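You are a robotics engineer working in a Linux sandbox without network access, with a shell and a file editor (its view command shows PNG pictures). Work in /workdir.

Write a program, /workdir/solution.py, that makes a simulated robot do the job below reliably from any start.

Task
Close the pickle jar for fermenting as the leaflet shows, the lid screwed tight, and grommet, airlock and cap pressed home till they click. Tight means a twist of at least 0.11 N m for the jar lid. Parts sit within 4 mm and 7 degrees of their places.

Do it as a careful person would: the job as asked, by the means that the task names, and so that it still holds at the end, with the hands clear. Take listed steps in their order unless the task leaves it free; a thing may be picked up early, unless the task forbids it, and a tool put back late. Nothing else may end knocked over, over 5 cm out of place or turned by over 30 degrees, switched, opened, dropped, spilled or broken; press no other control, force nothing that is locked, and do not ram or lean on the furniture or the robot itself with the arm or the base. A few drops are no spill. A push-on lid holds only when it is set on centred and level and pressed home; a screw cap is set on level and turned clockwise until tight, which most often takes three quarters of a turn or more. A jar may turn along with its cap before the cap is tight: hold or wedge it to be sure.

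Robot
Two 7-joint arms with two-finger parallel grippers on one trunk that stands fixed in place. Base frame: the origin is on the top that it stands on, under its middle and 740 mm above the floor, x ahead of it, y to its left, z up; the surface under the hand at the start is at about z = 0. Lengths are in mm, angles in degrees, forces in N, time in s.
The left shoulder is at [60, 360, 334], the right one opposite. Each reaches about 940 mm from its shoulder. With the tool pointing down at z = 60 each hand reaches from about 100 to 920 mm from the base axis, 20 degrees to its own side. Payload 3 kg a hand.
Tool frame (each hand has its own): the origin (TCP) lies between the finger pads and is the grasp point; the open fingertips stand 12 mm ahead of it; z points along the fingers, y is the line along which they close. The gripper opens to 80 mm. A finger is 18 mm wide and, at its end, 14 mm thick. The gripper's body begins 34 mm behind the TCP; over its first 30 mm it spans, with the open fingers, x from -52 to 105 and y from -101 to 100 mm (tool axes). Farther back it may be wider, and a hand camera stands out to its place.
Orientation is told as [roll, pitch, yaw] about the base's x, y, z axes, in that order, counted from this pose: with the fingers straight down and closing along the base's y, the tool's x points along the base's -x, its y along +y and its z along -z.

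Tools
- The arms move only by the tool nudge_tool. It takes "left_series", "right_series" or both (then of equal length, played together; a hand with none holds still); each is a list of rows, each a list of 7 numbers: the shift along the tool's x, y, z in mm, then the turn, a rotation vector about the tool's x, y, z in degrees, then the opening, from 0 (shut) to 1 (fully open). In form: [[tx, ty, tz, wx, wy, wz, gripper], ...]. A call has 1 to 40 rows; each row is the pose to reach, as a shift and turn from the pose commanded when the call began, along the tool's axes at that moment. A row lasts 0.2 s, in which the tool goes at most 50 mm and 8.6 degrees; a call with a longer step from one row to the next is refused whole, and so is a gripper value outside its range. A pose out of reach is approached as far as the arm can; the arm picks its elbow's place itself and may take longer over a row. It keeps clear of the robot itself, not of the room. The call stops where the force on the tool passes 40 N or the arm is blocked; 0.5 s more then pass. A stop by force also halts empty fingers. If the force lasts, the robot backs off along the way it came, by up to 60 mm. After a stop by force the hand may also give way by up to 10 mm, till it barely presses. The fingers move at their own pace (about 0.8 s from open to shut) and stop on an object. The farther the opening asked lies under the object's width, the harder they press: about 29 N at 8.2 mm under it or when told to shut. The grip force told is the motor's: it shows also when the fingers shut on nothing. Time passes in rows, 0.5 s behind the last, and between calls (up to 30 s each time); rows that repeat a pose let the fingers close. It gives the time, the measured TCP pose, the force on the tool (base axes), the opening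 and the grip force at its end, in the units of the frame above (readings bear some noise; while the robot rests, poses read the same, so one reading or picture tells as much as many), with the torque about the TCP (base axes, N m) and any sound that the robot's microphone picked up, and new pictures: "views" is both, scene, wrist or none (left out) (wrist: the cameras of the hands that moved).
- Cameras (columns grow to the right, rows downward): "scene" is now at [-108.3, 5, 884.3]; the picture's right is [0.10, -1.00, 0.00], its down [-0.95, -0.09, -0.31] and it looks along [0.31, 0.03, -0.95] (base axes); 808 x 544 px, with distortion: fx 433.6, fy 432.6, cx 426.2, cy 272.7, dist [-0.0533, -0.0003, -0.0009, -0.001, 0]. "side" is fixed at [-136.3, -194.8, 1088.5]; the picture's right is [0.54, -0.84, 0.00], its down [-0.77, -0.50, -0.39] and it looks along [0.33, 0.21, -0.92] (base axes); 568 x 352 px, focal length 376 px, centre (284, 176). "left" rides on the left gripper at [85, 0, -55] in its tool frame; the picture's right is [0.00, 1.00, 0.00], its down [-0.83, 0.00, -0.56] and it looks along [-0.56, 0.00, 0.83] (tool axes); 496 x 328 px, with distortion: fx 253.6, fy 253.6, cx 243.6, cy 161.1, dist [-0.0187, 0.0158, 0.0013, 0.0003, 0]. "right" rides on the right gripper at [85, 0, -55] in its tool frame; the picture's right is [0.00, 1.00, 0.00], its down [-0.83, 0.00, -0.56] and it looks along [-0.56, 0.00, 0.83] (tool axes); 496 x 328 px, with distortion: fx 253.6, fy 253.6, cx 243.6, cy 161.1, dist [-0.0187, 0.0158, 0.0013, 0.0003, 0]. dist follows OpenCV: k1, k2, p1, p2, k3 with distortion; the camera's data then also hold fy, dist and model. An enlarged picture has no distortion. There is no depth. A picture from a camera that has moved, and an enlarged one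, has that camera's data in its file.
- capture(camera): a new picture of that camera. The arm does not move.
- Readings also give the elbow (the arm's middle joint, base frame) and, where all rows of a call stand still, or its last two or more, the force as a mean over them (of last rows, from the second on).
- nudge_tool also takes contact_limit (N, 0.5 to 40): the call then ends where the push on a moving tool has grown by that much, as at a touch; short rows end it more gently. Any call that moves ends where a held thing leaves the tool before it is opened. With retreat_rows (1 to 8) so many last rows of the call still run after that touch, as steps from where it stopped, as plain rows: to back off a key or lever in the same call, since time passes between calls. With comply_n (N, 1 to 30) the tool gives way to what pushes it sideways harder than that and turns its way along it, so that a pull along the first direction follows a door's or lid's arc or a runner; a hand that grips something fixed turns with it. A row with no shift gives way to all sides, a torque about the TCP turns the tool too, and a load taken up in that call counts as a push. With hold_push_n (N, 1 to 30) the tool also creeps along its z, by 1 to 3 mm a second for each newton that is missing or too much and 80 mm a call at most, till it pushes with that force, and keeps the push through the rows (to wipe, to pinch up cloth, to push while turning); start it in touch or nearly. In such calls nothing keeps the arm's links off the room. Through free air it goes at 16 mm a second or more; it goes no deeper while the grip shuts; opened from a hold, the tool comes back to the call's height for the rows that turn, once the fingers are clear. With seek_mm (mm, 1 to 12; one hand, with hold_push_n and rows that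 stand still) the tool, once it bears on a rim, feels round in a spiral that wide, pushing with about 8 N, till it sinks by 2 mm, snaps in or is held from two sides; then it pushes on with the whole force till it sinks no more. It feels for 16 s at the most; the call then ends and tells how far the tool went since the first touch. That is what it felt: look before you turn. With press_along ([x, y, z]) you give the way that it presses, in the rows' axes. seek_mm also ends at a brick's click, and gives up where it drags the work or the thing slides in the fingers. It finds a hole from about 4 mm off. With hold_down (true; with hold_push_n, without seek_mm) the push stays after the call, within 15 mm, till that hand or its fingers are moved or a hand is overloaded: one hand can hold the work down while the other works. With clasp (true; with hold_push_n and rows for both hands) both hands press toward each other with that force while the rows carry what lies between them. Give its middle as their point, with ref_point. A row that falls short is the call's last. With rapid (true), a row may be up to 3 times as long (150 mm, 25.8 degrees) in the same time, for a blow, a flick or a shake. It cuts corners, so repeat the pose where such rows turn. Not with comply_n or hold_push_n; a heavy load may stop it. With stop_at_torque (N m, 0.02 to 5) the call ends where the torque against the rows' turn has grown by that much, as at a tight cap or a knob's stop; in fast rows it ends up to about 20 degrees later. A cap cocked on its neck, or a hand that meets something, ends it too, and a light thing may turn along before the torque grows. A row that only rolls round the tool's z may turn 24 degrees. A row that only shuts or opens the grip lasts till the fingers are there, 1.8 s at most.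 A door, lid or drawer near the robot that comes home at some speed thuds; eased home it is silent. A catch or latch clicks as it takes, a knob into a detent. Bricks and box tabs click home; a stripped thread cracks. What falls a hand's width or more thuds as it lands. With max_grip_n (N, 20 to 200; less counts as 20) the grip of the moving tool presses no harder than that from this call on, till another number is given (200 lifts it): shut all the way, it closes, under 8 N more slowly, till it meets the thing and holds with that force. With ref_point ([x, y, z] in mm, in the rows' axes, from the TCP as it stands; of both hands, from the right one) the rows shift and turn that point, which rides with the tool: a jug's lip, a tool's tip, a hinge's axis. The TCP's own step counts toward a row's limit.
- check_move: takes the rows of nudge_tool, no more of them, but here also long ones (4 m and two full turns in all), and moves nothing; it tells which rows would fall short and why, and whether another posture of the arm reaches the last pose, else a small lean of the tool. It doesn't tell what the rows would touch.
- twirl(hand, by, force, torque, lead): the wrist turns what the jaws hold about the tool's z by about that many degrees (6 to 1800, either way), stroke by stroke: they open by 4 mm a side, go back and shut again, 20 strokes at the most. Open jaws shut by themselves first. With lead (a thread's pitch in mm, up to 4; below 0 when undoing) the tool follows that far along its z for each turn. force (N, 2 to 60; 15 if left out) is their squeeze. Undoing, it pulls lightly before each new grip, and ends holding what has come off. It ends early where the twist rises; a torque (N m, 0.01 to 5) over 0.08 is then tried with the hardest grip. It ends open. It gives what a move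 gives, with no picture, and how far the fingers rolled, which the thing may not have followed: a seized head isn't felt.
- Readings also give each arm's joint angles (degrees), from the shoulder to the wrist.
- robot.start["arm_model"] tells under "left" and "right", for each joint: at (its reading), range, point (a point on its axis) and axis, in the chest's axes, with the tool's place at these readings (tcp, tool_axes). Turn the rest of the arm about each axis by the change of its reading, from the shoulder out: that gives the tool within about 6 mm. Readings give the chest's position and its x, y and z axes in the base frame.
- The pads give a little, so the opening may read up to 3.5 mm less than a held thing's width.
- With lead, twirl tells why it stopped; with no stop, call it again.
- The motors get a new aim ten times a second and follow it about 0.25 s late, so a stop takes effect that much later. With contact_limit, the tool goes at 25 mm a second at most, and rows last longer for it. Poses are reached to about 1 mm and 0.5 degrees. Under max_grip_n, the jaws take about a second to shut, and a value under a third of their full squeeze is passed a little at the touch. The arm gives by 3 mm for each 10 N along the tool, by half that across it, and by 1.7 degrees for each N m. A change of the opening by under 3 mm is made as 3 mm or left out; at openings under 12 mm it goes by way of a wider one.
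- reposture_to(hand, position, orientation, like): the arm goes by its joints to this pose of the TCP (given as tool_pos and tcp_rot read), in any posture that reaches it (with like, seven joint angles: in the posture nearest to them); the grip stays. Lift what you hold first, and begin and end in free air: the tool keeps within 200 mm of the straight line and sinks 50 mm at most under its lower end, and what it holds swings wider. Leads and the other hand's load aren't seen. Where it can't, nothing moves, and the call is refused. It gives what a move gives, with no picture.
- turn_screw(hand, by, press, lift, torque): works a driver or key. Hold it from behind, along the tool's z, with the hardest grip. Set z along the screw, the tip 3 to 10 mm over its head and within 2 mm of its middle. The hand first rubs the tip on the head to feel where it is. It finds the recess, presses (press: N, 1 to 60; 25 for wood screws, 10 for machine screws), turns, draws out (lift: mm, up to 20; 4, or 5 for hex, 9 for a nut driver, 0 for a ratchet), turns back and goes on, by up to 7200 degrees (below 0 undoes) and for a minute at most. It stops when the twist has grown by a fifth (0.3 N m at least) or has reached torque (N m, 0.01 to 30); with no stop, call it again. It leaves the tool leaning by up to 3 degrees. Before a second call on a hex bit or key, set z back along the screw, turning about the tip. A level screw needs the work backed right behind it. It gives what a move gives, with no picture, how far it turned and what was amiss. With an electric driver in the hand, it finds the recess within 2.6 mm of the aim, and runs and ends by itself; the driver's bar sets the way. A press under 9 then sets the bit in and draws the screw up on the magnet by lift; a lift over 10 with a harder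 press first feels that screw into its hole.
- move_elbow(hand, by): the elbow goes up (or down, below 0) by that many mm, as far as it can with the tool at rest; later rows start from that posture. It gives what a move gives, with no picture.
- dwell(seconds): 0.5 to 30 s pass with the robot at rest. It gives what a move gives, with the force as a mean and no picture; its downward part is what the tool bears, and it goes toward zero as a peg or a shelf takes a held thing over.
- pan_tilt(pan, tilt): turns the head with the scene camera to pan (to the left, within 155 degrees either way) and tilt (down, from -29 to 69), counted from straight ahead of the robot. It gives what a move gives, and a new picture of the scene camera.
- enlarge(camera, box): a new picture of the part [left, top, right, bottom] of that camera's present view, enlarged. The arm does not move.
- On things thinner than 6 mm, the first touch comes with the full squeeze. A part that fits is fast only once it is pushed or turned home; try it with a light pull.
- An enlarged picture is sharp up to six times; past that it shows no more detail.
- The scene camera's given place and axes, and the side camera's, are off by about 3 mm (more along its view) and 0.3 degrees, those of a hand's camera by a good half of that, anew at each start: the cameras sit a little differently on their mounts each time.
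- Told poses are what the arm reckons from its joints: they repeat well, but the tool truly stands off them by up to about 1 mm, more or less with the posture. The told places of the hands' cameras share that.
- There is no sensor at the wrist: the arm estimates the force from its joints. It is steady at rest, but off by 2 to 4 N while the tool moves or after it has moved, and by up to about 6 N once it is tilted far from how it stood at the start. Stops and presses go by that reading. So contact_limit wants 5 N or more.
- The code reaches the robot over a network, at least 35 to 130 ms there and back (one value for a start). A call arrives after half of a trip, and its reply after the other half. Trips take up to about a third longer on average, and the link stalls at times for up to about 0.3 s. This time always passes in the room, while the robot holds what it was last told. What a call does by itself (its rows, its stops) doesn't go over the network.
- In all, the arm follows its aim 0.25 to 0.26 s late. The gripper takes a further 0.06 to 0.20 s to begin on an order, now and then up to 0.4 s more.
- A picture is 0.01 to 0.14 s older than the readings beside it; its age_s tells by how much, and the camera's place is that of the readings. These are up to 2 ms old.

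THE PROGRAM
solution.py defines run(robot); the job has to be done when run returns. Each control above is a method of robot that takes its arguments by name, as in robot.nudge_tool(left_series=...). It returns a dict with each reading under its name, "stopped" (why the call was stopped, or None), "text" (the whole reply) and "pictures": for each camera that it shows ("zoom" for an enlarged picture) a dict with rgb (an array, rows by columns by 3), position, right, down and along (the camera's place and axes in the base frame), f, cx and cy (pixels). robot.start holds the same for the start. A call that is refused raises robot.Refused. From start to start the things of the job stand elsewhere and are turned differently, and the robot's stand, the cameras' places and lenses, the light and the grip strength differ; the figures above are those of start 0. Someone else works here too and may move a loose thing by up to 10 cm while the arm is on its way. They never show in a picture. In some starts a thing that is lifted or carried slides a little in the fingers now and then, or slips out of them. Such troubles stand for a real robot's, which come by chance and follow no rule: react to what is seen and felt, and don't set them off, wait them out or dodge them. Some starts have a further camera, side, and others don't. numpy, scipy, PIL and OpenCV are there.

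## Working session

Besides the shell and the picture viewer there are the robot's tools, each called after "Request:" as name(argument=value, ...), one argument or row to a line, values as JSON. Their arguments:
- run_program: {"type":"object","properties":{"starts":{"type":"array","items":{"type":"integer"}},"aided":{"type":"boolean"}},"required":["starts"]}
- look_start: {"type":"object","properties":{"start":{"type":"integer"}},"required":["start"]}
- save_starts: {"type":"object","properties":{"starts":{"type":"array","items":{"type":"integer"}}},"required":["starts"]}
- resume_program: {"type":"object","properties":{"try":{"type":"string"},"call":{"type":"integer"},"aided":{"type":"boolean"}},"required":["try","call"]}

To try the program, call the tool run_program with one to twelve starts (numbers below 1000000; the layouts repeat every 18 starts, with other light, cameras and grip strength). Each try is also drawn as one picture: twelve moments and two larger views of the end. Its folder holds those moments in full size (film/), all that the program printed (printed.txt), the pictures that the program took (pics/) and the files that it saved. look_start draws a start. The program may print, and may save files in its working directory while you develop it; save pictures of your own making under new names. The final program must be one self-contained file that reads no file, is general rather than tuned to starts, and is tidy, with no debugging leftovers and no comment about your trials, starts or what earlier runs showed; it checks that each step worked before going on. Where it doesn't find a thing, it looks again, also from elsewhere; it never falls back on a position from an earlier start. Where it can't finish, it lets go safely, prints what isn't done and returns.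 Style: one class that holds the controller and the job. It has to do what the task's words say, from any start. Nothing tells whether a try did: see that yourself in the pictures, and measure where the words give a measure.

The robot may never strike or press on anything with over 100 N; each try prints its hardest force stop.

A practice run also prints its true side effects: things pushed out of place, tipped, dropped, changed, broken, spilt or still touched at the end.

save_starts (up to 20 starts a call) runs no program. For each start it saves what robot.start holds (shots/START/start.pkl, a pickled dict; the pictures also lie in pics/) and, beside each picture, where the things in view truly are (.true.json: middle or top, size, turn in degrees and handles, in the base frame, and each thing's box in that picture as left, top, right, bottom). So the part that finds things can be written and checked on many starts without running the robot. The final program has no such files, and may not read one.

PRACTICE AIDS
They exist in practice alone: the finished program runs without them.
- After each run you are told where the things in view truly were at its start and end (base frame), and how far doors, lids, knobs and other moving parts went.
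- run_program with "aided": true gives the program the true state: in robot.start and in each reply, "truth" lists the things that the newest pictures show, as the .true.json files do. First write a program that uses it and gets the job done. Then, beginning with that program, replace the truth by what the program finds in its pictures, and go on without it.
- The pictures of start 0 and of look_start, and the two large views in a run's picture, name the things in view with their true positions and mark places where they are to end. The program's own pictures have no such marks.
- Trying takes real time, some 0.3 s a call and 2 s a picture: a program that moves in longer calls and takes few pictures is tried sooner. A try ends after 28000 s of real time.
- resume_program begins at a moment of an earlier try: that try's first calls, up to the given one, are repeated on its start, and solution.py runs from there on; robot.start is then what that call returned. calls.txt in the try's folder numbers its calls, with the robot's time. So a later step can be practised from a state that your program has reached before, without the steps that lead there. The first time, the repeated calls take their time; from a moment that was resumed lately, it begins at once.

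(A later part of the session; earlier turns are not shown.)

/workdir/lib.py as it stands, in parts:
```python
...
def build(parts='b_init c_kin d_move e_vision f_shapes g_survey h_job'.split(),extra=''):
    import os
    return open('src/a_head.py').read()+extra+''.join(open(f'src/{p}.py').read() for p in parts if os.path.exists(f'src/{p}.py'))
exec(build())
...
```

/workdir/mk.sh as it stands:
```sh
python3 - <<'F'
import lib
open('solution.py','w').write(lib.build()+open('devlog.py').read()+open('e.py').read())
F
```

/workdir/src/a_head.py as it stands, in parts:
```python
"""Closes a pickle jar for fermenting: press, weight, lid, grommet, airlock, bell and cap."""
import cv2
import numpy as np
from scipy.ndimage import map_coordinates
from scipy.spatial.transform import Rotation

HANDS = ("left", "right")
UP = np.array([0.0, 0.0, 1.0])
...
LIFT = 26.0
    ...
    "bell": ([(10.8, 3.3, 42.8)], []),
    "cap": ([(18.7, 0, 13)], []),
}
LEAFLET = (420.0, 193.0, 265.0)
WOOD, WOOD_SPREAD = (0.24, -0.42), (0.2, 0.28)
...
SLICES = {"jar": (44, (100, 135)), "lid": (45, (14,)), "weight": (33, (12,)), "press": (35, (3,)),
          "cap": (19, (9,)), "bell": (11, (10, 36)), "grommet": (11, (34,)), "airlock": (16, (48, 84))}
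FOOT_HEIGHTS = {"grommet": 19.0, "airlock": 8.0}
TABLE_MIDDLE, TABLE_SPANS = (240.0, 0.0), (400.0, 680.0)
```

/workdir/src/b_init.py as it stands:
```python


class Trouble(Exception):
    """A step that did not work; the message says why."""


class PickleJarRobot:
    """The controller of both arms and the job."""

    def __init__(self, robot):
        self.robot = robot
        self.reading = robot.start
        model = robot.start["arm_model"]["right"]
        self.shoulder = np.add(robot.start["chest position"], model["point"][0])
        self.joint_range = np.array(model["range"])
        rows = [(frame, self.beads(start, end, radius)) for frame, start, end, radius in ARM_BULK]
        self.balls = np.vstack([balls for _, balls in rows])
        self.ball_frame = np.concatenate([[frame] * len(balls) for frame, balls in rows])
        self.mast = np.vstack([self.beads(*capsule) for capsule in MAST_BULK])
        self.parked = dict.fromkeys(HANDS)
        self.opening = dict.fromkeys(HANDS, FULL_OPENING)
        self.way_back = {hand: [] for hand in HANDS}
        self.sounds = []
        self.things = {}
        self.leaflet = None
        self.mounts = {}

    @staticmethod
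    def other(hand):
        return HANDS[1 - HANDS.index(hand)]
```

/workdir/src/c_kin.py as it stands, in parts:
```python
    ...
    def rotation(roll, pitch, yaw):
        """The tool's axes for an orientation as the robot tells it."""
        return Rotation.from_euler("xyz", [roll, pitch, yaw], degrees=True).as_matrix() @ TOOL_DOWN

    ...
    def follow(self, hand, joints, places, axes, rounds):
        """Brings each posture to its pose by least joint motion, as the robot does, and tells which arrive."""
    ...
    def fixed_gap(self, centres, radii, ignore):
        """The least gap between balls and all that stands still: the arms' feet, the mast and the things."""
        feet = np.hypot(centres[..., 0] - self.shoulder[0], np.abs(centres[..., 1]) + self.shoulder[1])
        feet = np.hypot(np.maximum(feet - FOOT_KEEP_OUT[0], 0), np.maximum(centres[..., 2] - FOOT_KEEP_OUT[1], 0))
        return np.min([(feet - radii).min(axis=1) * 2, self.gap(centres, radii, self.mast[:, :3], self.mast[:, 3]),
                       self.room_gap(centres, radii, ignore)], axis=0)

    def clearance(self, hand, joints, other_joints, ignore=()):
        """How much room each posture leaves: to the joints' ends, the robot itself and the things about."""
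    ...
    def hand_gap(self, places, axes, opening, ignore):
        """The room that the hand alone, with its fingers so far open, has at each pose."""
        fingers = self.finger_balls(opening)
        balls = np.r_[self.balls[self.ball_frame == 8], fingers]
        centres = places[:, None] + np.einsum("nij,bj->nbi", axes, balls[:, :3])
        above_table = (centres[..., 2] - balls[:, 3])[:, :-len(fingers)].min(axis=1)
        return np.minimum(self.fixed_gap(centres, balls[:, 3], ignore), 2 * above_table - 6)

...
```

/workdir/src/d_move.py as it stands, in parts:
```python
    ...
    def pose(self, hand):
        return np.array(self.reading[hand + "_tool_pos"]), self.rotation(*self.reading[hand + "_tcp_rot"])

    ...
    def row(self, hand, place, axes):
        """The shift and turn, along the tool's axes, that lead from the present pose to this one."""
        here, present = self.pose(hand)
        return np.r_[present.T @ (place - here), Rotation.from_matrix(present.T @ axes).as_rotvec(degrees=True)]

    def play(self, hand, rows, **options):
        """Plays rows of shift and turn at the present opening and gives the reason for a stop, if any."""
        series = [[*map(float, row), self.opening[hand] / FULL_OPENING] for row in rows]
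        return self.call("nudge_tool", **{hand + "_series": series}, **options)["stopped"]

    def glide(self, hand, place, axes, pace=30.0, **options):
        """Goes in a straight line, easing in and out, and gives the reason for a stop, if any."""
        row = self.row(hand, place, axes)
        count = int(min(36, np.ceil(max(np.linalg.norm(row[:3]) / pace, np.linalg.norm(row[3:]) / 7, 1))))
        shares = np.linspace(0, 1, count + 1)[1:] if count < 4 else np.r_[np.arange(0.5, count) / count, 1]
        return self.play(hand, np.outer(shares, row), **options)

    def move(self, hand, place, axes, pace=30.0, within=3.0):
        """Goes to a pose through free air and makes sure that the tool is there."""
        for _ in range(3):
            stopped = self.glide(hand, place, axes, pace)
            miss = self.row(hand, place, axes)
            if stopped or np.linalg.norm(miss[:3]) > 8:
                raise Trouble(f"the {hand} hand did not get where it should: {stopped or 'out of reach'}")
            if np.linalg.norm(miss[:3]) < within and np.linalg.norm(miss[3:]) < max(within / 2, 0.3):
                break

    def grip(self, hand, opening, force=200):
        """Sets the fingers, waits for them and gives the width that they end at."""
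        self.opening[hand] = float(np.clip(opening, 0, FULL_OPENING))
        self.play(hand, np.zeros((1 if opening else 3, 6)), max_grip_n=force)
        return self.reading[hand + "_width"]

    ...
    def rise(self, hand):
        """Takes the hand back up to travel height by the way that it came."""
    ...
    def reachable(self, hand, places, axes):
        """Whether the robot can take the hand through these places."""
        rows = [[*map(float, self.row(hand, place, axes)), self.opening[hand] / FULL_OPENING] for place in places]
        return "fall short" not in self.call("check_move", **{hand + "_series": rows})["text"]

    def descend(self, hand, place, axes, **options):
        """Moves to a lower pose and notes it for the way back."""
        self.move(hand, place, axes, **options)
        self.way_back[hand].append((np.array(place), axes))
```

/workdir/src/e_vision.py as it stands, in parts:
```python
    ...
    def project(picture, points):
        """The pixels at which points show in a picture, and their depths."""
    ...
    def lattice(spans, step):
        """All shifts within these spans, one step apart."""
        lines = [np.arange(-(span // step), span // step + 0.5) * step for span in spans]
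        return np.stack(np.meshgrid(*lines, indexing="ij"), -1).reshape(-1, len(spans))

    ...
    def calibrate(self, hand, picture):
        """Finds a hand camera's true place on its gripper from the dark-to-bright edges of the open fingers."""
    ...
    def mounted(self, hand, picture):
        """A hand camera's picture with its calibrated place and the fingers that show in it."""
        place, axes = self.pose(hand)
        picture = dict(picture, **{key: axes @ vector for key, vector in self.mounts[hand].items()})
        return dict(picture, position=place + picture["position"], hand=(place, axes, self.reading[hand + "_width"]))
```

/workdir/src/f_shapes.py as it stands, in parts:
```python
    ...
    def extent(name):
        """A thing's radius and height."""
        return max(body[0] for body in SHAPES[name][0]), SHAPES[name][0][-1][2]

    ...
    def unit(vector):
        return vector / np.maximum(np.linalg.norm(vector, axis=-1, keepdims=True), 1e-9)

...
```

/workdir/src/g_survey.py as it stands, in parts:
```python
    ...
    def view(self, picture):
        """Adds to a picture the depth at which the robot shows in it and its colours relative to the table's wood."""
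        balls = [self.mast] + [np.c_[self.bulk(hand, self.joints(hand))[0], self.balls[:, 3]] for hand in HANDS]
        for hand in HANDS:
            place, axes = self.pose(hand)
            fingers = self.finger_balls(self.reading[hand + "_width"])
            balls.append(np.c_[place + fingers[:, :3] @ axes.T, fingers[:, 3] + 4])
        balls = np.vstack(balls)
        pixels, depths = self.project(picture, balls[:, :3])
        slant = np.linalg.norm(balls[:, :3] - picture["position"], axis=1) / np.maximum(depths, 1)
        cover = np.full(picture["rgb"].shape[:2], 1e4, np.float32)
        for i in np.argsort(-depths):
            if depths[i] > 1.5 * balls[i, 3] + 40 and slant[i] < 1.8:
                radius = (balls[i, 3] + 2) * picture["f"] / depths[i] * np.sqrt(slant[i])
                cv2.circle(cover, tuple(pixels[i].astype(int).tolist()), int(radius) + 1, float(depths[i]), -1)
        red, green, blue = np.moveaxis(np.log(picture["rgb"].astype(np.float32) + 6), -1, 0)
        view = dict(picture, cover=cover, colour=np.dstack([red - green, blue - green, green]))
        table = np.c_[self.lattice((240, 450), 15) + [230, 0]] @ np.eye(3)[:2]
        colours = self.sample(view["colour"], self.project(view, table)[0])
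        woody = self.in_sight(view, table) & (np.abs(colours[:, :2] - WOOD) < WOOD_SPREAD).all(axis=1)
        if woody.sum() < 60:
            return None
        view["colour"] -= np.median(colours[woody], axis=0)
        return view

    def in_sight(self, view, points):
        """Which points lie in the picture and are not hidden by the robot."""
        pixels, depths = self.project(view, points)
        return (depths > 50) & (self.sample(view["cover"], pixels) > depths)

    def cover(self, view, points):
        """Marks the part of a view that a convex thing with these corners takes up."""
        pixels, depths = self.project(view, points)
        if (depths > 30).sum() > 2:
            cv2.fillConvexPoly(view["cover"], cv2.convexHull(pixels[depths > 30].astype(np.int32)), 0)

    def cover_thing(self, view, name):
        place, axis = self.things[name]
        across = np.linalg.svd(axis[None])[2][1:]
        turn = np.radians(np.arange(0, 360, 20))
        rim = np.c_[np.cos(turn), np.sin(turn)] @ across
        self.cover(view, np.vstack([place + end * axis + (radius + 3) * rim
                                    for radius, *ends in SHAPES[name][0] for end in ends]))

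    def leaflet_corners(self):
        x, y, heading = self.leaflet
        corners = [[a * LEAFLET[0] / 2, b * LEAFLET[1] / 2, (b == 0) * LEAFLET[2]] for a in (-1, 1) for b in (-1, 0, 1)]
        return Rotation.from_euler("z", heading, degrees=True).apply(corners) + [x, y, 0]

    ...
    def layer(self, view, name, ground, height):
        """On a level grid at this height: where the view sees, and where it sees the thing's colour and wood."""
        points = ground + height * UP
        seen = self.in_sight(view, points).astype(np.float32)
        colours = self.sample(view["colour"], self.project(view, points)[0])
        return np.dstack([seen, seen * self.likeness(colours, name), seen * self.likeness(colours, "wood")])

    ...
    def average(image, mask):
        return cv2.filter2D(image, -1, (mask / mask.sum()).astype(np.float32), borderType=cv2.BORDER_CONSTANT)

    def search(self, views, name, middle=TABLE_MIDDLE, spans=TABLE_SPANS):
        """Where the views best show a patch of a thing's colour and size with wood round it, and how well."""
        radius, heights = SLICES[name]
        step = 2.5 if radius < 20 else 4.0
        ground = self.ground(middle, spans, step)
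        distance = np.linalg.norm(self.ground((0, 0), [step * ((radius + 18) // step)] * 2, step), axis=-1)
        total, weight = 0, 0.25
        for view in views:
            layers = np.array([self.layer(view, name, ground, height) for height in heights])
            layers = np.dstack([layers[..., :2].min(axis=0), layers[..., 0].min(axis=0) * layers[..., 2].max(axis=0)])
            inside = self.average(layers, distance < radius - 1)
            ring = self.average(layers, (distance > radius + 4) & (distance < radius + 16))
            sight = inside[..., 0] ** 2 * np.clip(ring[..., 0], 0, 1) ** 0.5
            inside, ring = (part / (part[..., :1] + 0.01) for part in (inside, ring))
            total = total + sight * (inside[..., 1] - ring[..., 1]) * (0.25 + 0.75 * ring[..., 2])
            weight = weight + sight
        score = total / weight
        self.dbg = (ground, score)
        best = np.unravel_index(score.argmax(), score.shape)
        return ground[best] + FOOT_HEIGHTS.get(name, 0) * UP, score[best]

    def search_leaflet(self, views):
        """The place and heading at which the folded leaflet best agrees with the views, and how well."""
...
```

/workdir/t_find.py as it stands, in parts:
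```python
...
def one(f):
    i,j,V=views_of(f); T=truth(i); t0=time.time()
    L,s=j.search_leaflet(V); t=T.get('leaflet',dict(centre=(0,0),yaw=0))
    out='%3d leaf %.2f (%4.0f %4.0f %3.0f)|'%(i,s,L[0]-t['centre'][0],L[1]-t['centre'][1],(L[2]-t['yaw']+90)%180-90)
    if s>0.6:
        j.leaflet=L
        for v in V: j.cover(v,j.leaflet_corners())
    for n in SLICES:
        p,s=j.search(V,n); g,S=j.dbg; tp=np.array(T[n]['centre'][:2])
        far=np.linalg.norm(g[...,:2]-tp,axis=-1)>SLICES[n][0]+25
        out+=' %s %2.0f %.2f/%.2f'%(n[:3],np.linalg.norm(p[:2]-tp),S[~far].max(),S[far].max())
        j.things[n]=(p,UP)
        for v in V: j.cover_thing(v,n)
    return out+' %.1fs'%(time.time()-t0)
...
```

```bash
cd /workdir && python3 - <<'F'
import re
p='src/a_head.py'; s=open(p).read()
s=s.replace("import cv2\n","from collections import namedtuple\n\nimport cv2\n").replace("from scipy.ndimage import map_coordinates\n","")
s=s.replace('''    "cap": ([(18.7, 0, 13)], []),
''','''    "cap": ([(18.7, 0, 13)], []),
    "block": ([(60, 0, 28)], []),
''')
s+='''LOOKOUTS = [(230, -230, 560), (230, 230, 560), (450, 260, 560), (450, -260, 560), (330, 0, 560), (300, 480, 560)]
CAMERA_PITCH = 34.0
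SIGHTED = {"jar": 0.22}
SLIDE, RAISE = np.eye(6)[:2], np.eye(6)[2:3]

# The parts in the leaflet's order: what each goes onto, the height of its foot once it is home, how high above
# its foot it is gripped, its width there, how far the fingers open for it and how hard they may squeeze it.
Part = namedtuple("Part", "base seat grasp width opening squeeze")
PARTS = {
    "press": Part("jar", 125.0, 33.0, 11.7, 36.0, 200),
    "weight": Part("press", 128.0, 28.0, 25.6, 46.0, 200),
    "lid": Part("jar", 157.0, 31.0, 41.1, 64.0, 200),
    "grommet": Part("lid", 182.0, 23.0, 18.0, 42.0, 20),
    "airlock": Part("grommet", 183.0, 68.0, 31.0, 52.0, 200),
    "bell": Part("airlock", 219.0, 43.0, 21.4, 42.0, 20),
    "cap": Part("airlock", 254.5, 14.0, 36.9, 58.0, 20),
}
PUSH_FITS = ("grommet", "airlock", "cap")
# Tilts of the tool and offsets from a part's axis, the plainest first, for parts that stand close to an arm's foot.
GRASP_TIERS = [((0,), (0,)), ((-15, 15), (0,)), ((-24, -32, 30, 45), (0, 4)), ((-32, -38, -45, 55), (4, 7))]
ARM_GIVE = 0.3
LID_THREAD = 6.0
STROKE, STROKE_PUSH, TIGHT_TORQUE = 150.0, 18.0, 0.3
'''
open(p,'w').write(s)

p='src/b_init.py'; s=open(p).read()
s=s.replace("        self.mounts = {}\n","        self.mounts = {}\n        self.views = []\n        self.held = None\n        self.done = []\n")
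open(p,'w').write(s)

p='src/d_move.py'; s=open(p).read()
old=s[s.index("    def move(self"):s.index("    def grip(self")]
new='''    def move(self, hand, place, axes, pace=30.0, within=3.0):
        """Goes to a pose through free air and makes sure that the tool is there."""
        for _ in range(4):
            miss = self.row(hand, place, axes)
            distance = np.linalg.norm(miss[:3])
            if distance < within and np.linalg.norm(miss[3:]) < max(within / 2, 0.5):
                return
            aim = place if distance > 2 else place + 0.35 * (self.pose(hand)[0] - place)
            stopped = self.glide(hand, aim, axes, pace)
            if stopped:
                raise Trouble(f"the {hand} hand was stopped on its way: {stopped}")
        if np.linalg.norm(self.pose(hand)[0] - place) > max(within, 3):
            raise Trouble(f"the {hand} hand does not get where it should")

'''
s=s.replace(old,new)
open(p,'w').write(s)

p='src/g_survey.py'; s=open(p).read()
s=s.replace("self.lattice((240, 450), 15)","self.lattice((270, 520), 15)")
s=s.replace("        self.dbg = (ground, score)\n","        self.dbg = (ground, score)\n")
s=s.replace("def search(self, views, name, middle=TABLE_MIDDLE, spans=TABLE_SPANS):","def search(self, views, name, middle=TABLE_MIDDLE, spans=TABLE_SPANS):")
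s+='''
    def picture(self, camera):
        picture = self.call("capture", camera=camera)["pictures"][camera]
        return self.mounted(camera, picture) if camera in HANDS else picture

    def look(self, cameras):
        """New views of these cameras, as far as they show the table, with the leaflet and a held part covered."""
        views = [view for view in map(self.view, map(self.picture, cameras)) if view is not None]
        for view in views:
            if self.leaflet is not None:
                self.cover(view, self.leaflet_corners())
            if self.held:
                self.cover_thing(view, *self.held_part())
        return views

    def fixed_cameras(self):
        return [camera for camera in self.robot.start["pictures"] if camera not in HANDS]

    def look_from(self, spot):
        """Points a hand's camera straight down from a spot high above the table and gives its view."""
        hands = [self.held[0]] if self.held else HANDS
        turns = [(self.rotation(0, CAMERA_PITCH, yaw), abs(yaw) / 20) for yaw in (0, -15, 15, -60, 60, 180)]
        offset = self.mounts[hands[0]]["position"]
        plan = self.approach(self.plan(hands, [(spot - axes @ offset, axes, cost, 0 * UP) for axes, cost in turns]))
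        return self.look([plan["hand"]]) if plan else []

    def survey(self):
        """Looks over the table, from further places if need be, till the jar and all loose parts are found."""
        views, missing = [], []
        for count, spot in enumerate(LOOKOUTS):
            views += self.look_from(np.array(spot, float))
            if count:
                views += self.look(self.fixed_cameras())
                if self.leaflet is None:
                    leaflet, score = self.search_leaflet(views)
                    self.leaflet = leaflet if score > 0.7 else None
                self.views = views
                missing = self.find_things([dict(view, cover=view["cover"].copy()) for view in views])
                if not missing:
                    return
        raise Trouble("not found: " + ", ".join(missing))

    def loose(self):
        """The jar and the parts that stand about, the largest first."""
        return [name for name in SLICES if name not in self.done and not (self.held and self.held[1] == name)]

    def find_things(self, views):
        """Searches the views for the jar and the loose parts and gives those that do not show."""
        missing = []
        for view in views if self.leaflet is not None else ():
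            self.cover(view, self.leaflet_corners())
        for name in self.loose():
            beside_grommet = name == "airlock" and "grommet" in self.loose() and "grommet" not in missing
            place, score = self.search(views, name, *((self.things["grommet"][0][:2], (75, 75)) if beside_grommet else ()))
            if score < SIGHTED.get(name, 0.4):
                missing.append(name)
                continue
            self.note(name, place)
            for view in views:
                self.cover_thing(view, name, *self.things[name])
        if "block" not in self.things and not {"grommet", "airlock"} & set(missing):
            self.things["block"] = ((self.things["grommet"][0] + self.things["airlock"][0]) / 2 * [1, 1, 0], UP)
        return missing

    def note(self, name, place):
        """Notes where a thing stands; the jar and what is mounted on it stand together."""
        stack = ["jar"] + self.done
        shift = (place - self.things.get(name, [place])[0]) * [1, 1, 0]
        for other in stack if name in stack and name != "press" and name in self.things else ():
            self.things[other] = (self.things[other][0] + shift, UP)
        self.things[name] = (place, UP)

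    def glance(self, hand):
        """Looks whether the things in a hand's view are still in their places, and tells if one has been moved."""
        views, moved = self.look([hand]), False
        for name in self.loose() if views else ():
            was = self.things[name][0]
            place, score = self.search(views, name, was[:2], (125, 125))
            if (score > 0.5 and np.linalg.norm((place - was)[:2]) > 22
                    and self.in_sight(views[0], was + SLICES[name][1][-1] * UP)):
                self.note(name, place)
                moved = True
            self.cover_thing(views[0], name, *self.things[name])
        return moved

    def close_up(self, hand, name, place, axis, margin):
        """An enlarged picture of a thing from a hand's camera."""
        camera = self.mounted(hand, self.robot.start["pictures"][hand])
        size = np.array(camera["rgb"].shape[1::-1])
        radius, height = self.extent(name)
        ends = place + np.outer([max(height - 90, 0), height], axis)
        pixels, depths = self.project(camera, ends)
        reach = ((radius + margin) * camera["f"] / np.maximum(depths, 30))[:, None] * 1.1
        low, high = (np.clip(corner, 0, size) for corner in ((pixels - reach).min(axis=0), (pixels + reach).max(axis=0)))
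        if (high - low).min() < 12:
            raise Trouble(f"the {name} is out of the {hand} camera's view")
        return self.mounted(hand, self.call("enlarge", camera=hand, box=np.r_[low, high].astype(int).tolist())["pictures"]["zoom"])

    def pinpoint(self, hand, name, span, rise=0.0):
        """Measures a standing thing's place in a close-up and gives it, with how well the outline fits."""
        place, axis = self.things[name]
        others = [self.held_part()] if self.held else []
        others += [(other, *self.things[other]) for other in self.done if other != name]
        freedoms, spans = (np.r_[SLIDE, RAISE], (span, span, rise)) if rise else (SLIDE, (span, span))
        picture = self.close_up(hand, name, place, axis, span + 3)
        place, _, quality = self.fit(picture, name, place, axis, freedoms, spans, others)
        return place, quality

    def held_part(self):
        """The name, place and axis of the part in the hand."""
        hand, name, offset, axis = self.held
        place, axes = self.pose(hand)
        return name, place + axes @ offset, axes @ axis

    def measure_held(self):
        """Measures in a close-up how the held part sits between the fingers."""
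        hand = self.held[0]
        name, place, axis = self.held_part()
        tool, axes = self.pose(hand)
        width = self.reading[hand + "_width"]
        if abs(width - PARTS[name].width) > 7:
            raise Trouble(f"the {name} is not in the {hand} hand")
        picture = self.close_up(hand, name, place, axis, 10)
        if name == "grommet":
            picture["right"] = picture["right"] * min((width + 2) / (2 * self.extent(name)[0]), 1)
        swing = axes[:, 1] / max(self.extent(name)[0], self.extent(name)[1] / 2)
        freedoms = [np.r_[axes[:, 0], 0, 0, 0], np.r_[axes[:, 2], 0, 0, 0], np.r_[0, 0, 0, swing]]
        place, axis, quality = self.fit(picture, name, place, axis, freedoms, (7, 7, 5))
        if quality < 0.25:
            raise Trouble(f"the {name} does not sit in the {hand} hand as it should")
        self.held = (hand, name, (place - tool) @ axes, axis @ axes)
'''
s=s.replace('''    def cover_thing(self, view, name):
        place, axis = self.things[name]
''','''    def cover_thing(self, view, name, place, axis):
''')
open(p,'w').write(s)

open('src/h_job.py','w').write('''
    # ------------------------------------------------------------------ taking and setting down

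    def jar_hands(self):
        """The hands that can work straight above the jar."""
        place = self.things["jar"][0] + (PARTS["press"].seat + PARTS["press"].grasp) * UP
        options = [(place, self.rotation(0, 0, yaw), 0, 150 * UP) for yaw in range(-180, 180, 30)]
        return [hand for hand in HANDS if self.plan([hand], options, ignore=["jar"] + self.done)]

    def grasps(self, name, place, tilts, offsets):
        """Poses of the tool from which a part that stands at this place can be gripped."""
        options = []
        for tilt in tilts:
            height = PARTS[name].grasp + 12 * (np.cos(np.radians(tilt)) - 1) + 9 * np.sin(np.radians(abs(tilt)))
            for yaw in range(-180, 180, 10):
                axes = self.rotation(0, tilt, yaw)
                ahead = self.unit(axes[:, 2] * [1, 1, 0])
                options += [(place + height * UP - offset * ahead, axes, abs(tilt) / 10 + offset, 35 * (UP - axes[:, 2]))
                            for offset in offsets]
        return options

    @staticmethod
    def beside(name):
        """The things that the hand has to come close to when it takes this part."""
        return (name, "block") if name in FOOT_HEIGHTS else (name,)

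    def reach_for(self, name):
        """Brings a hand above a part, as upright as there is room for, and gives its plan."""
        handy = self.jar_hands()
        for least_room in (5, 0):
            for tier in GRASP_TIERS:
                for hands in (handy, [hand for hand in HANDS if hand not in handy]):
                    plans = self.plan(hands, self.grasps(name, self.things[name][0], *tier), PARTS[name].opening,
                                      self.beside(name))
                    plan = self.approach([plan for plan in plans if plan["room"] > least_room])
                    if plan:
                        return plan
        raise Trouble(f"no hand can reach the {name}")

    def hover_over(self, name):
        """Brings the open fingers above a part, wherever it stands by then, and gives the hand and where to grip."""
        for _ in range(5):
            plan, expected = self.reach_for(name), self.things[name][0]
            hand, axes = plan["hand"], plan["axes"]
            self.grip(hand, PARTS[name].opening)
            if self.glance(hand):
                continue
            self.descend(hand, plan["hover"], axes)
            if self.glance(hand):
                continue
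            found, quality = self.pinpoint(hand, name, 20)
            if quality < 0.3:
                raise Trouble(f"the {name} does not stand where it was seen")
            self.note(name, found)
            place = plan["place"] + found - expected
            if (self.hand_gap(place[None], axes[None], PARTS[name].opening, self.beside(name))[0] > 0
                    and self.reachable(hand, [place + LIFT * UP, place], axes)):
                return hand, place, axes
        raise Trouble(f"no hand gets down to the {name}")

    def pick_up(self, name):
        hand, place, axes = self.hover_over(name)
        self.descend(hand, place + LIFT * UP, axes, within=0.8)
        stopped = self.glide(hand, place, axes, pace=5, contact_limit=8)
        if self.pose(hand)[0][2] > place[2] + 3:
            raise Trouble(f"the fingers met something above the {name}: {stopped}")
        if abs(self.grip(hand, 0, PARTS[name].squeeze) - PARTS[name].width) > 7:
            raise Trouble(f"the fingers missed the {name}")
        foot, axis = self.things.pop(name)
        tool, axes = self.pose(hand)
        self.held = (hand, name, (foot - tool) @ axes * [1, 0, 1], self.unit(axis @ axes * [1, 0, 1]))
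        self.move(hand, tool + LIFT * UP, axes, pace=8)
        self.measure_held()

    def upright(self, axes):
        """The tool's axes, turned as little as will set the held part upright."""
        return Rotation.align_vectors([UP], [axes @ self.held[3]])[0].as_matrix() @ axes

    def carry_to(self, foot, lift, ignore=(), wrist_spare=0.0):
        """Carries the held part, upright, till its foot is so far above this place; tells whether it got there."""
        hand, name, offset, _ = self.held
        turns = [self.upright(self.rotation(0, 0, yaw)) for yaw in range(-180, 180, 15)]
        options = [(foot - axes @ offset, axes, 0, lift * UP) for axes in turns]
        opening = PARTS[name].opening
        plan = self.approach(self.plan([hand], options, opening, ignore, wrist_spare)
                             or self.plan([hand], options, opening, ignore))
        if plan and not self.glance(hand):
            self.descend(hand, plan["hover"], plan["axes"])
            return True
        return False

    def bring_foot(self, foot, within):
        """Sets the held part upright with its foot at this place."""
        hand, _, offset, _ = self.held
        axes = self.upright(self.pose(hand)[1])
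        self.move(hand, foot - axes @ offset, axes, pace=12, within=within)

    def lower(self, height, force=6.0):
        """Lowers the held part till its foot is at this height or it touches, and gives the height that it is at."""
        hand = self.held[0]
        place, axes = self.pose(hand)
        self.glide(hand, place + (height - self.held_part()[1][2]) * UP, axes, pace=2, contact_limit=force)
        self.measure_width()
        return self.held_part()[1][2]

    def measure_width(self):
        hand, name = self.held[:2]
        if abs(self.reading[hand + "_width"] - PARTS[name].width) > 7:
            raise Trouble(f"the {name} is not in the {hand} hand")

    def push(self, hand):
        """How hard the hand presses downward."""
        return self.reading[hand + "_force"][2]

    def let_go(self, hand, clear=LIFT):
        """Takes the load off what the hand holds, opens the fingers a little and lifts them clear."""
        place, axes = self.pose(hand)
        if self.push(hand) > 7:
            self.glide(hand, place + ARM_GIVE * (self.push(hand) - 4) * UP, axes, pace=3)
        self.grip(hand, self.reading[hand + "_width"] + (16 if self.held[1] == "grommet" else 10))
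        self.held = None
        self.move(hand, place + clear * UP, axes, pace=12)

    def free_spots(self, near):
        """Places on the bare table with room all round, the closest first."""
        ground = self.ground(TABLE_MIDDLE, TABLE_SPANS, 20)
        wood = np.max([self.layer(view, "wood", ground, 0)[..., 2] for view in self.views], axis=0)
        spots = ground[self.average(wood, np.ones((7, 7))) > 0.85]
        spots = spots[self.fixed_gap(spots[:, None] + 20 * UP, np.zeros(1), ()) > 100]
        return spots[np.argsort(np.linalg.norm(spots - near, axis=1) + np.abs(spots[:, 1]))]

    def set_down(self):
        """Stands the held part on a free spot where a hand that reaches the jar can take it from straight above."""
        hand, name = self.held[:2]
        handy = self.jar_hands()
        for spot in self.free_spots(self.things["jar"][0])[:60:4]:
            plans = self.plan(handy, self.grasps(name, spot, *GRASP_TIERS[0]), PARTS[name].opening)
            if plans and plans[0]["room"] > 12 and self.carry_to(spot, 70):
                self.measure_held()
                self.bring_foot(spot + 8 * UP, 2)
                self.lower(-2)
                self.things[name] = (self.held_part()[1] * [1, 1, 0], UP)
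                self.let_go(hand, 45)
                return
        raise Trouble(f"there is no free spot for the {name}")

    def held_squarely(self):
        """Whether the held part can go onto the jar as it is gripped."""
        hand, name, offset, axis = self.held
        aside = np.linalg.norm(np.cross(offset, axis))
        return hand in self.jar_hands() and (name in FOOT_HEIGHTS or axis[2] < -np.cos(np.radians(8)) and aside < 4)

    # ------------------------------------------------------------------ mounting

    def stack_top(self):
        return max(self.things[name][0][2] + self.extent(name)[1] for name in ["jar"] + self.done)

    def seat(self, name):
        return np.r_[self.things[PARTS[name].base][0][:2], PARTS[name].seat]

    def sight(self, hand, name, span):
        """Measures anew where a thing of the jar's stack stands."""
        place, quality = self.pinpoint(hand, name, span)
        if quality < 0.25:
            raise Trouble(f"the {name} does not stand where it was seen")
        self.note(name, place)

    def line_up(self):
        """Carries the held part to the jar and lines it up, by sight, just above what it goes onto."""
        hand, name = self.held[:2]
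        base, top = PARTS[name].base, self.stack_top()
        for _ in range(3):
            if self.carry_to(self.seat(name), top + 55 - PARTS[name].seat, ["jar"] + self.done, 85 * (name == "lid")):
                break
        else:
            raise Trouble(f"the {name} cannot be brought to the jar")
        self.measure_held()
        self.sight(hand, "lid" if "lid" in self.done else "jar", 22)
        for height, within in ((top + 30, 2), (top + 14, 1)):
            self.bring_foot(np.r_[self.seat(name)[:2], height], within)
            self.sight(hand, base, 9 if base == "press" else 4)
        self.measure_held()
        self.bring_foot(np.r_[self.seat(name)[:2], top + 3], 0.5)

    def clicks(self):
        """How many push fits have been heard to snap home and not to pop out again."""
        heard = " ".join(self.sounds)
        return heard.count("snap") - heard.count("pop")

    def press_home(self, hand, clicks, limit):
        """Presses down step by step till so many fits have clicked or the force reaches the limit."""
        for _ in range(9):
            if self.clicks() >= clicks or self.push(hand) > limit - 2:
                break
            place, axes = self.pose(hand)
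            depth = np.clip(ARM_GIVE * (limit - self.push(hand)), 1, 2.5)
            self.glide(hand, place - depth * UP, axes, pace=1)
        return self.clicks() >= clicks

    def roll_range(self, hand):
        """How far the tool can roll anticlockwise and clockwise where it is."""
        place, axes = self.pose(hand)
        other = self.joints(self.other(hand))
        reach = []
        for sense in (-1, 1):
            joints, angle = self.joints(hand)[None], 0
            while angle < STROKE:
                turned = axes @ Rotation.from_euler("z", sense * (angle + 10), degrees=True).as_matrix()
                joints, reached = self.follow(hand, joints, place[None], turned[None], 3)
                if not reached[0] or self.clearance(hand, joints, other, ["jar"] + self.done)[0] < 6:
                    break
                angle += 10
            reach.append(angle)
        return reach

    def twist(self, hand, angle, torque):
        """Turns the gripped lid clockwise while pressing on it; gives how far it turned and whether it resisted."""
        axes = self.pose(hand)[1]
        rolls = np.r_[np.zeros(5), np.linspace(0, angle, int(np.ceil(abs(angle) / 4.3)) + 1)[1:]]
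        stopped = self.play(hand, np.outer(rolls, np.eye(6)[5]), hold_push_n=STROKE_PUSH, stop_at_torque=torque)
        return Rotation.from_matrix(axes.T @ self.pose(hand)[1]).as_rotvec(degrees=True)[2], bool(stopped)

    def screw_lid(self, hand):
        """Screws the lid on stroke by stroke, pressing so that the jar stays, till it is down and resists twice."""
        home = self.pose(hand)[1]
        back, ahead = self.roll_range(hand)
        ahead = min(ahead, max(STROKE / 2, STROKE - back))
        back = min(back, STROKE - ahead)
        start = home @ Rotation.from_euler("z", -back, degrees=True).as_matrix()
        angle, resisted = ahead, False
        for _ in range(int(1300 / max(back + ahead, 60))):
            turned, stopped = self.twist(hand, angle, TIGHT_TORQUE * (1.3 if resisted else 1))
            self.things["lid"] = (np.r_[self.seat("lid")[:2], self.held_part()[1][2]], UP)
            self.let_go(hand)
            tight = resisted and stopped and turned < 20
            self.move(hand, self.pose(hand)[0], home if tight else start)
            place, quality = self.pinpoint(hand, "lid", 5, rise=4)
            self.things["lid"] = (place, UP)
            if tight and place[2] < PARTS["lid"].seat + 2.5:
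                return
            angle, resisted = back + ahead, stopped
            tool = np.r_[place[:2], max(place[2], PARTS["lid"].seat) + PARTS["lid"].grasp + 1.5]
            self.move(hand, tool + 12 * UP, start, within=0.8)
            self.glide(hand, tool, start, pace=5, contact_limit=8)
            self.grip(hand, 0)
            self.held = (hand, "lid", (place - self.pose(hand)[0]) @ start * [0, 0, 1], -UP)
            self.measure_width()
        raise Trouble("the lid does not get tight")

    def mount(self, name):
        """Puts the held part in its place on the jar."""
        hand, part = self.held[0], PARTS[name]
        self.line_up()
        height = self.lower(part.seat - 2) - part.seat
        if name == "lid":
            self.screw_lid(hand)
        else:
            if name in PUSH_FITS:
                self.press_home(hand, PUSH_FITS.index(name) + 1, 30)
            self.things[name] = (self.seat(name), UP)
            self.let_go(hand, 50)
        self.done.append(name)
        self.pinpoint(hand, name, 5, rise=5)

    def run(self):
        """Does the job."""
        for hand in HANDS:
            self.calibrate(hand, self.robot.start["pictures"][hand])
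        self.survey()
        for name in PARTS:
            self.pick_up(name)
            if not self.held_squarely():
                self.set_down()
                self.pick_up(name)
            self.mount(name)
        for hand in HANDS:
            self.rise(hand)
''')
F
cat > devlog.py <<'F'

import pickle, time, traceback, sys
LOG=open('log.txt','w',buffering=1)
def log(*a): print(*a,file=LOG)
def r1(v): return np.round(np.asarray(v,float),1).tolist()
class Logged(PickleJarRobot):
    T={}; n=0; npic=0
    def call(self, control, **a):
        try: r=PickleJarRobot.call(self,control,**a)
        except self.robot.Refused as e:
            log('   REFUSED',control,str(e)[:150]); raise
        self.n+=1
        if 'truth' in r: self.T=dict(self.T,**{t['name'].split()[-1]:t for t in r['truth']})
        h=a.get('hand') or ('left' if 'left_series' in a else 'right')
        ex=[x[:160] for x in r['text'].split('\n') if not x.startswith(('left_','right_','time','chest','head','stops so','every row','truth')) and 'joints allow' not in x]
        if control in('enlarge','capture'): return r
        if control=='check_move':
            if ex: log('   check',ex)
            return r
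        o={k:v for k,v in a.items() if k not in('left_series','right_series','hand','position','orientation','like')}
        log('%6.1f %s %s'%(r['time'],control[:5],h[0]),r[h+'_tool_pos'],r[h+'_tcp_rot'],'F',r[h+'_force'],'Mz',r[h+'_moment'][2],'w',r[h+'_width'],r[h+'_grip_force'],o or '',ex or '')
        return r
    def err(self,name,place,axis):
        t=self.T.get(name)
        if not t: return ''
        return 'err %s tilt %s'%(r1(place+axis*t['size'][2]/2*(1 if t['tilt']<20 else 1)-t['centre']),t['tilt'])
    def fit(self,picture,name,place,axis,freedoms,spans,others=()):
        out=PickleJarRobot.fit(self,picture,name,place,axis,freedoms,spans,others)
        self.npic+=1
        pickle.dump(dict(picture=picture,name=name,place=place,axis=axis,freedoms=freedoms,spans=spans,others=others,out=out,truth=self.T),open('fit%03d_%s.pkl'%(self.npic,name),'wb'))
        log('   FIT%03d %s %s moved %s lean %.1f q %.2f'%(self.npic,name,r1(out[0]),r1(out[0]-place),np.degrees(np.arccos(min(1,out[1][2]))),out[2]),self.err(name,*out[:2]))
        return out
    def look(self,cameras):
        V=PickleJarRobot.look(self,cameras)
        for v in V:
            self.npic+=1
            pickle.dump(dict(view={k:x for k,x in v.items() if k not in('colour','cover')},reading={k:x for k,x in self.reading.items() if k not in('pictures','truth')},things=dict(self.things),held=self.held,done=list(self.done),leaflet=self.leaflet,truth=self.T),open('view%03d.pkl'%self.npic,'wb'))
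        return V
    def search(self,views,name,*a):
        out=PickleJarRobot.search(self,views,name,*a)
        was=self.things.get(name)
        if len(views)>1 or (out[1]>0.3 and was is not None and np.linalg.norm((out[0]-was[0])[:2])>15): log('   search',name,len(views),r1(out[0]),'%.2f'%out[1],self.err(name,out[0],UP))
        return out
    def approach(self,plans):
        p=PickleJarRobot.approach(self,plans)
        if plans: log('   plan',p and (p['hand'],'park',p['park'],'room',round(p['room']),r1(p['joints'])))
        return p
def traced(n):
    f=getattr(Logged,n)
    def g(self,*a,**k):
        log('==',n,*[x for x in a if isinstance(x,str)])
        try: return f(self,*a,**k)
        except Exception as e:
            log('!!',n,repr(e)[:200]); raise
    setattr(Logged,n,g)
for n in 'survey pick_up set_down mount screw_lid recover tamp inspect'.split():
    if hasattr(Logged,n): traced(n)
F
cat > e.py <<'F'
def run(robot):
    j=Logged(robot); t0=time.time()
    try: j.run()
    except Exception: log(traceback.format_exc()); print(traceback.format_exc()[-300:])
    print('done',j.done,'sim',j.reading['time'],'real',round(time.time()-t0),j.sounds)
F
sed -i 's/j.cover_thing(v,n)/j.cover_thing(v,n,p,UP)/' t_find.py; sh mk.sh && python3 -c "import solution" && grep -m3 -n "_force" runs/008_start17/printed.txt; grep -m12 " F \[" runs/008_start17/printed.txt | tail -3; grep "snap" runs/008_start17/printed.txt | cut -c1-200
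```

```text
  16.0 nudge r [310.5, 201.3, 39.4] [-0.3, -0.3, 130.0] F [-0.6, 0.3, -0.9] Mz 0.16 w 34.9 0.0  
  17.5 nudge r [310.5, 201.3, 39.6] [-0.3, -0.3, 130.5] F [-0.2, 0.3, -1.1] Mz 0.13 w 11.7 39.1 {'max_grip_n': 200} 
  19.1 nudge r [310.0, 200.4, 66.3] [0.2, -0.2, 130.0] F [0.4, -0.2, 0.0] Mz 0.11 w 11.7 39.3  
 238.6 nudge r [179.3, 2.1, 204.1] [0.0, -0.2, 120.2] F [3.1, 1.2, 10.3] Mz 0.21 w 21.6 21.4  ['heard: snap']
 378.5 nudge l [178.6, -0.8, 268.1] [-0.1, -0.3, -120.1] F [-2.5, 4.4, 20.0] Mz -0.16 w 36.9 19.3  ['heard: snap']
 381.2 nudge l [178.7, -1.3, 266.7] [0.1, -0.4, -120.1] F [-3.1, 4.7, 26.5] Mz -0.1 w 36.9 19.3  ['heard: snap, pop']
```

Request:
run_program(
  starts=[17,0,13],
  aided=true,
)

```text
start 17: the program ran to its end; ended at 27 s after 18 calls; force stops 0; side effects: none; picture: runs/017_start17/film.png
truly, at the start (base frame, mm): pickle jar middle [178.0, 1.0, 85.0], turned -101.0 degrees; pickle press middle [310.0, 201.0, 20.0], turned -56.0 degrees; stoneware weight middle [105.0, -114.0, 15.0], turned -80.0 degrees; airlock bell middle [259.0, 284.0, 22.0], turned -96.0 degrees; jar lid middle [109.0, 137.0, 17.0], turned -70.0 degrees; rubber grommet middle [343.0, -121.0, 29.0], turned -96.0 degrees; airlock middle [336.0, -183.0, 49.0], turned -96.0 degrees; dust cap middle [114.0, -189.0, 7.0], turned -88.0 degrees; leaflet middle [504.0, 241.0, 133.0], turned -96.0 degrees; parts block middle [339.0, -153.0, 14.0], turned -96.0 degrees
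truly, at the end (base frame, mm): pickle jar middle [178.0, 1.0, 85.0], turned -101.0 degrees; pickle press middle [333.0, 148.0, 20.0], turned -57.0 degrees; stoneware weight middle [105.0, -114.0, 15.0], turned -80.0 degrees; airlock bell middle [259.0, 284.0, 22.0], turned -96.0 degrees; jar lid middle [109.0, 137.0, 17.0], turned -70.0 degrees; rubber grommet middle [343.0, -121.0, 29.0], turned -96.0 degrees; airlock middle [336.0, -183.0, 49.0], turned -96.0 degrees; dust cap middle [114.0, -189.0, 7.0], turned -88.0 degrees; leaflet middle [504.0, 241.0, 133.0], turned -96.0 degrees; parts block middle [339.0, -153.0, 14.0], turned -96.0 degrees
lution.py", line 919, in pick_up
    hand, place, axes = self.hover_over(name)
                        ~~~~~~~~~~~~~~~^^^^^^
  File "solution.py", line 910, in hover_over
    raise Trouble(f"the {name} does not stand where it was seen")
<run_path>.Trouble: the press does not stand where it was seen

done [] sim 27.0 real 73 []

start 0: the program ran to its end; ended at 385 s after 272 calls; force stops 0; side effects: pickles airlock is still touched; picture: runs/017_start0/film.png
truly, at the start (base frame, mm): pickle jar middle [163.0, -6.0, 85.0], turned -72.0 degrees; pickle press middle [198.0, 158.0, 20.0], turned -67.0 degrees; stoneware weight middle [103.0, -149.0, 15.0], turned -62.0 degrees; airlock bell middle [226.0, 256.0, 22.0], turned -84.0 degrees; jar lid middle [82.0, 215.0, 17.0], turned -102.0 degrees; rubber grommet middle [239.0, -144.0, 29.0], turned -74.0 degrees; airlock middle [256.0, -204.0, 49.0], turned -74.0 degrees; dust cap middle [-1.0, -196.0, 7.0], turned -63.0 degrees; leaflet middle [444.0, 295.0, 133.0], turned -97.0 degrees; parts block middle [248.0, -175.0, 14.0],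 turned -74.0 degrees
truly, at the end (base frame, mm): pickle jar middle [161.0, -5.0, 85.0], turned -72.0 degrees; pickle press middle [159.0, -3.0, 145.0], turned -66.0 degrees; stoneware weight middle [159.0, -3.0, 142.0], turned -21.0 degrees; airlock bell middle [226.0, 256.0, 22.0], turned -84.0 degrees; jar lid middle [161.0, -5.0, 174.0], turned 159.0 degrees; rubber grommet middle [160.0, -5.0, 200.0], turned 55.0 degrees; airlock middle [162.0, -1.0, 255.0], turned -75.0 degrees; dust cap middle [-1.0, -196.0, 7.0], turned -63.0 degrees; parts block middle [248.0, -175.0, 14.0], turned -74.0 degrees; leaflet middle [444.0, 295.0, 133.0], turned -97.0 degrees
hand, foot - axes @ offset, axes, pace=12, within=within)
    ~~~~~~~~~^^^^^^^^^^^^^^^^^^^^^^^^^^^^^^^^^^^^^^^^^^^^^^^^^^^^^^^^^^
  File "solution.py", line 365, in move
    raise Trouble(f"the {hand} hand does not get where it should")
<run_path>.Trouble: the left hand does not get where it should

done ['press', 'weight', 'lid', 'grommet'] sim 385.2 real 1305 []

start 13: the program ran to its end; ended at 179 s after 125 calls; force stops 0; side effects: none; picture: runs/017_start13/film.png
truly, at the start (base frame, mm): pickle jar middle [193.0, 16.0, 85.0], turned -104.0 degrees; pickle press middle [282.0, 162.0, 20.0], turned -89.0 degrees; stoneware weight middle [129.0, -160.0, 15.0], turned -74.0 degrees; airlock bell middle [254.0, 242.0, 22.0], turned -85.0 degrees; jar lid middle [77.0, 210.0, 17.0], turned -124.0 degrees; rubber grommet middle [274.0, -169.0, 29.0], turned -121.0 degrees; airlock middle [243.0, -223.0, 49.0], turned -121.0 degrees; dust cap middle [230.0, -331.0, 7.0], turned -94.0 degrees; leaflet middle [487.0, 284.0, 133.0], turned -89.0 degrees; parts block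 middle [258.0, -197.0, 14.0], turned -121.0 degrees
truly, at the end (base frame, mm): pickle jar middle [193.0, 16.0, 85.0], turned -104.0 degrees; pickle press middle [194.0, 16.0, 145.0], turned -89.0 degrees; stoneware weight middle [193.0, 17.0, 142.0], turned -45.0 degrees; airlock bell middle [254.0, 242.0, 22.0], turned -85.0 degrees; jar lid middle [354.0, -10.0, 17.0], turned -112.0 degrees; rubber grommet middle [274.0, -169.0, 29.0], turned -121.0 degrees; airlock middle [243.0, -223.0, 49.0], turned -121.0 degrees; dust cap middle [230.0, -331.0, 7.0], turned -94.0 degrees; parts block middle [258.0, -197.0, 14.0], turned -121.0 degrees; leaflet middle [487.0, 284.0, 133.0], turned -89.0 degrees
^^^^^^^^^^^^^^^^^^^^^^^^
  File "solution.py", line 363, in move
    raise Trouble(f"the {hand} hand was stopped on its way: {stopped}")
<run_path>.Trouble: the right hand was stopped on its way: stopped in row 1 (right hand): the held thing left the tool; the commanded pose is now the measured one

done ['press', 'weight'] sim 178.7 real 520 []
```

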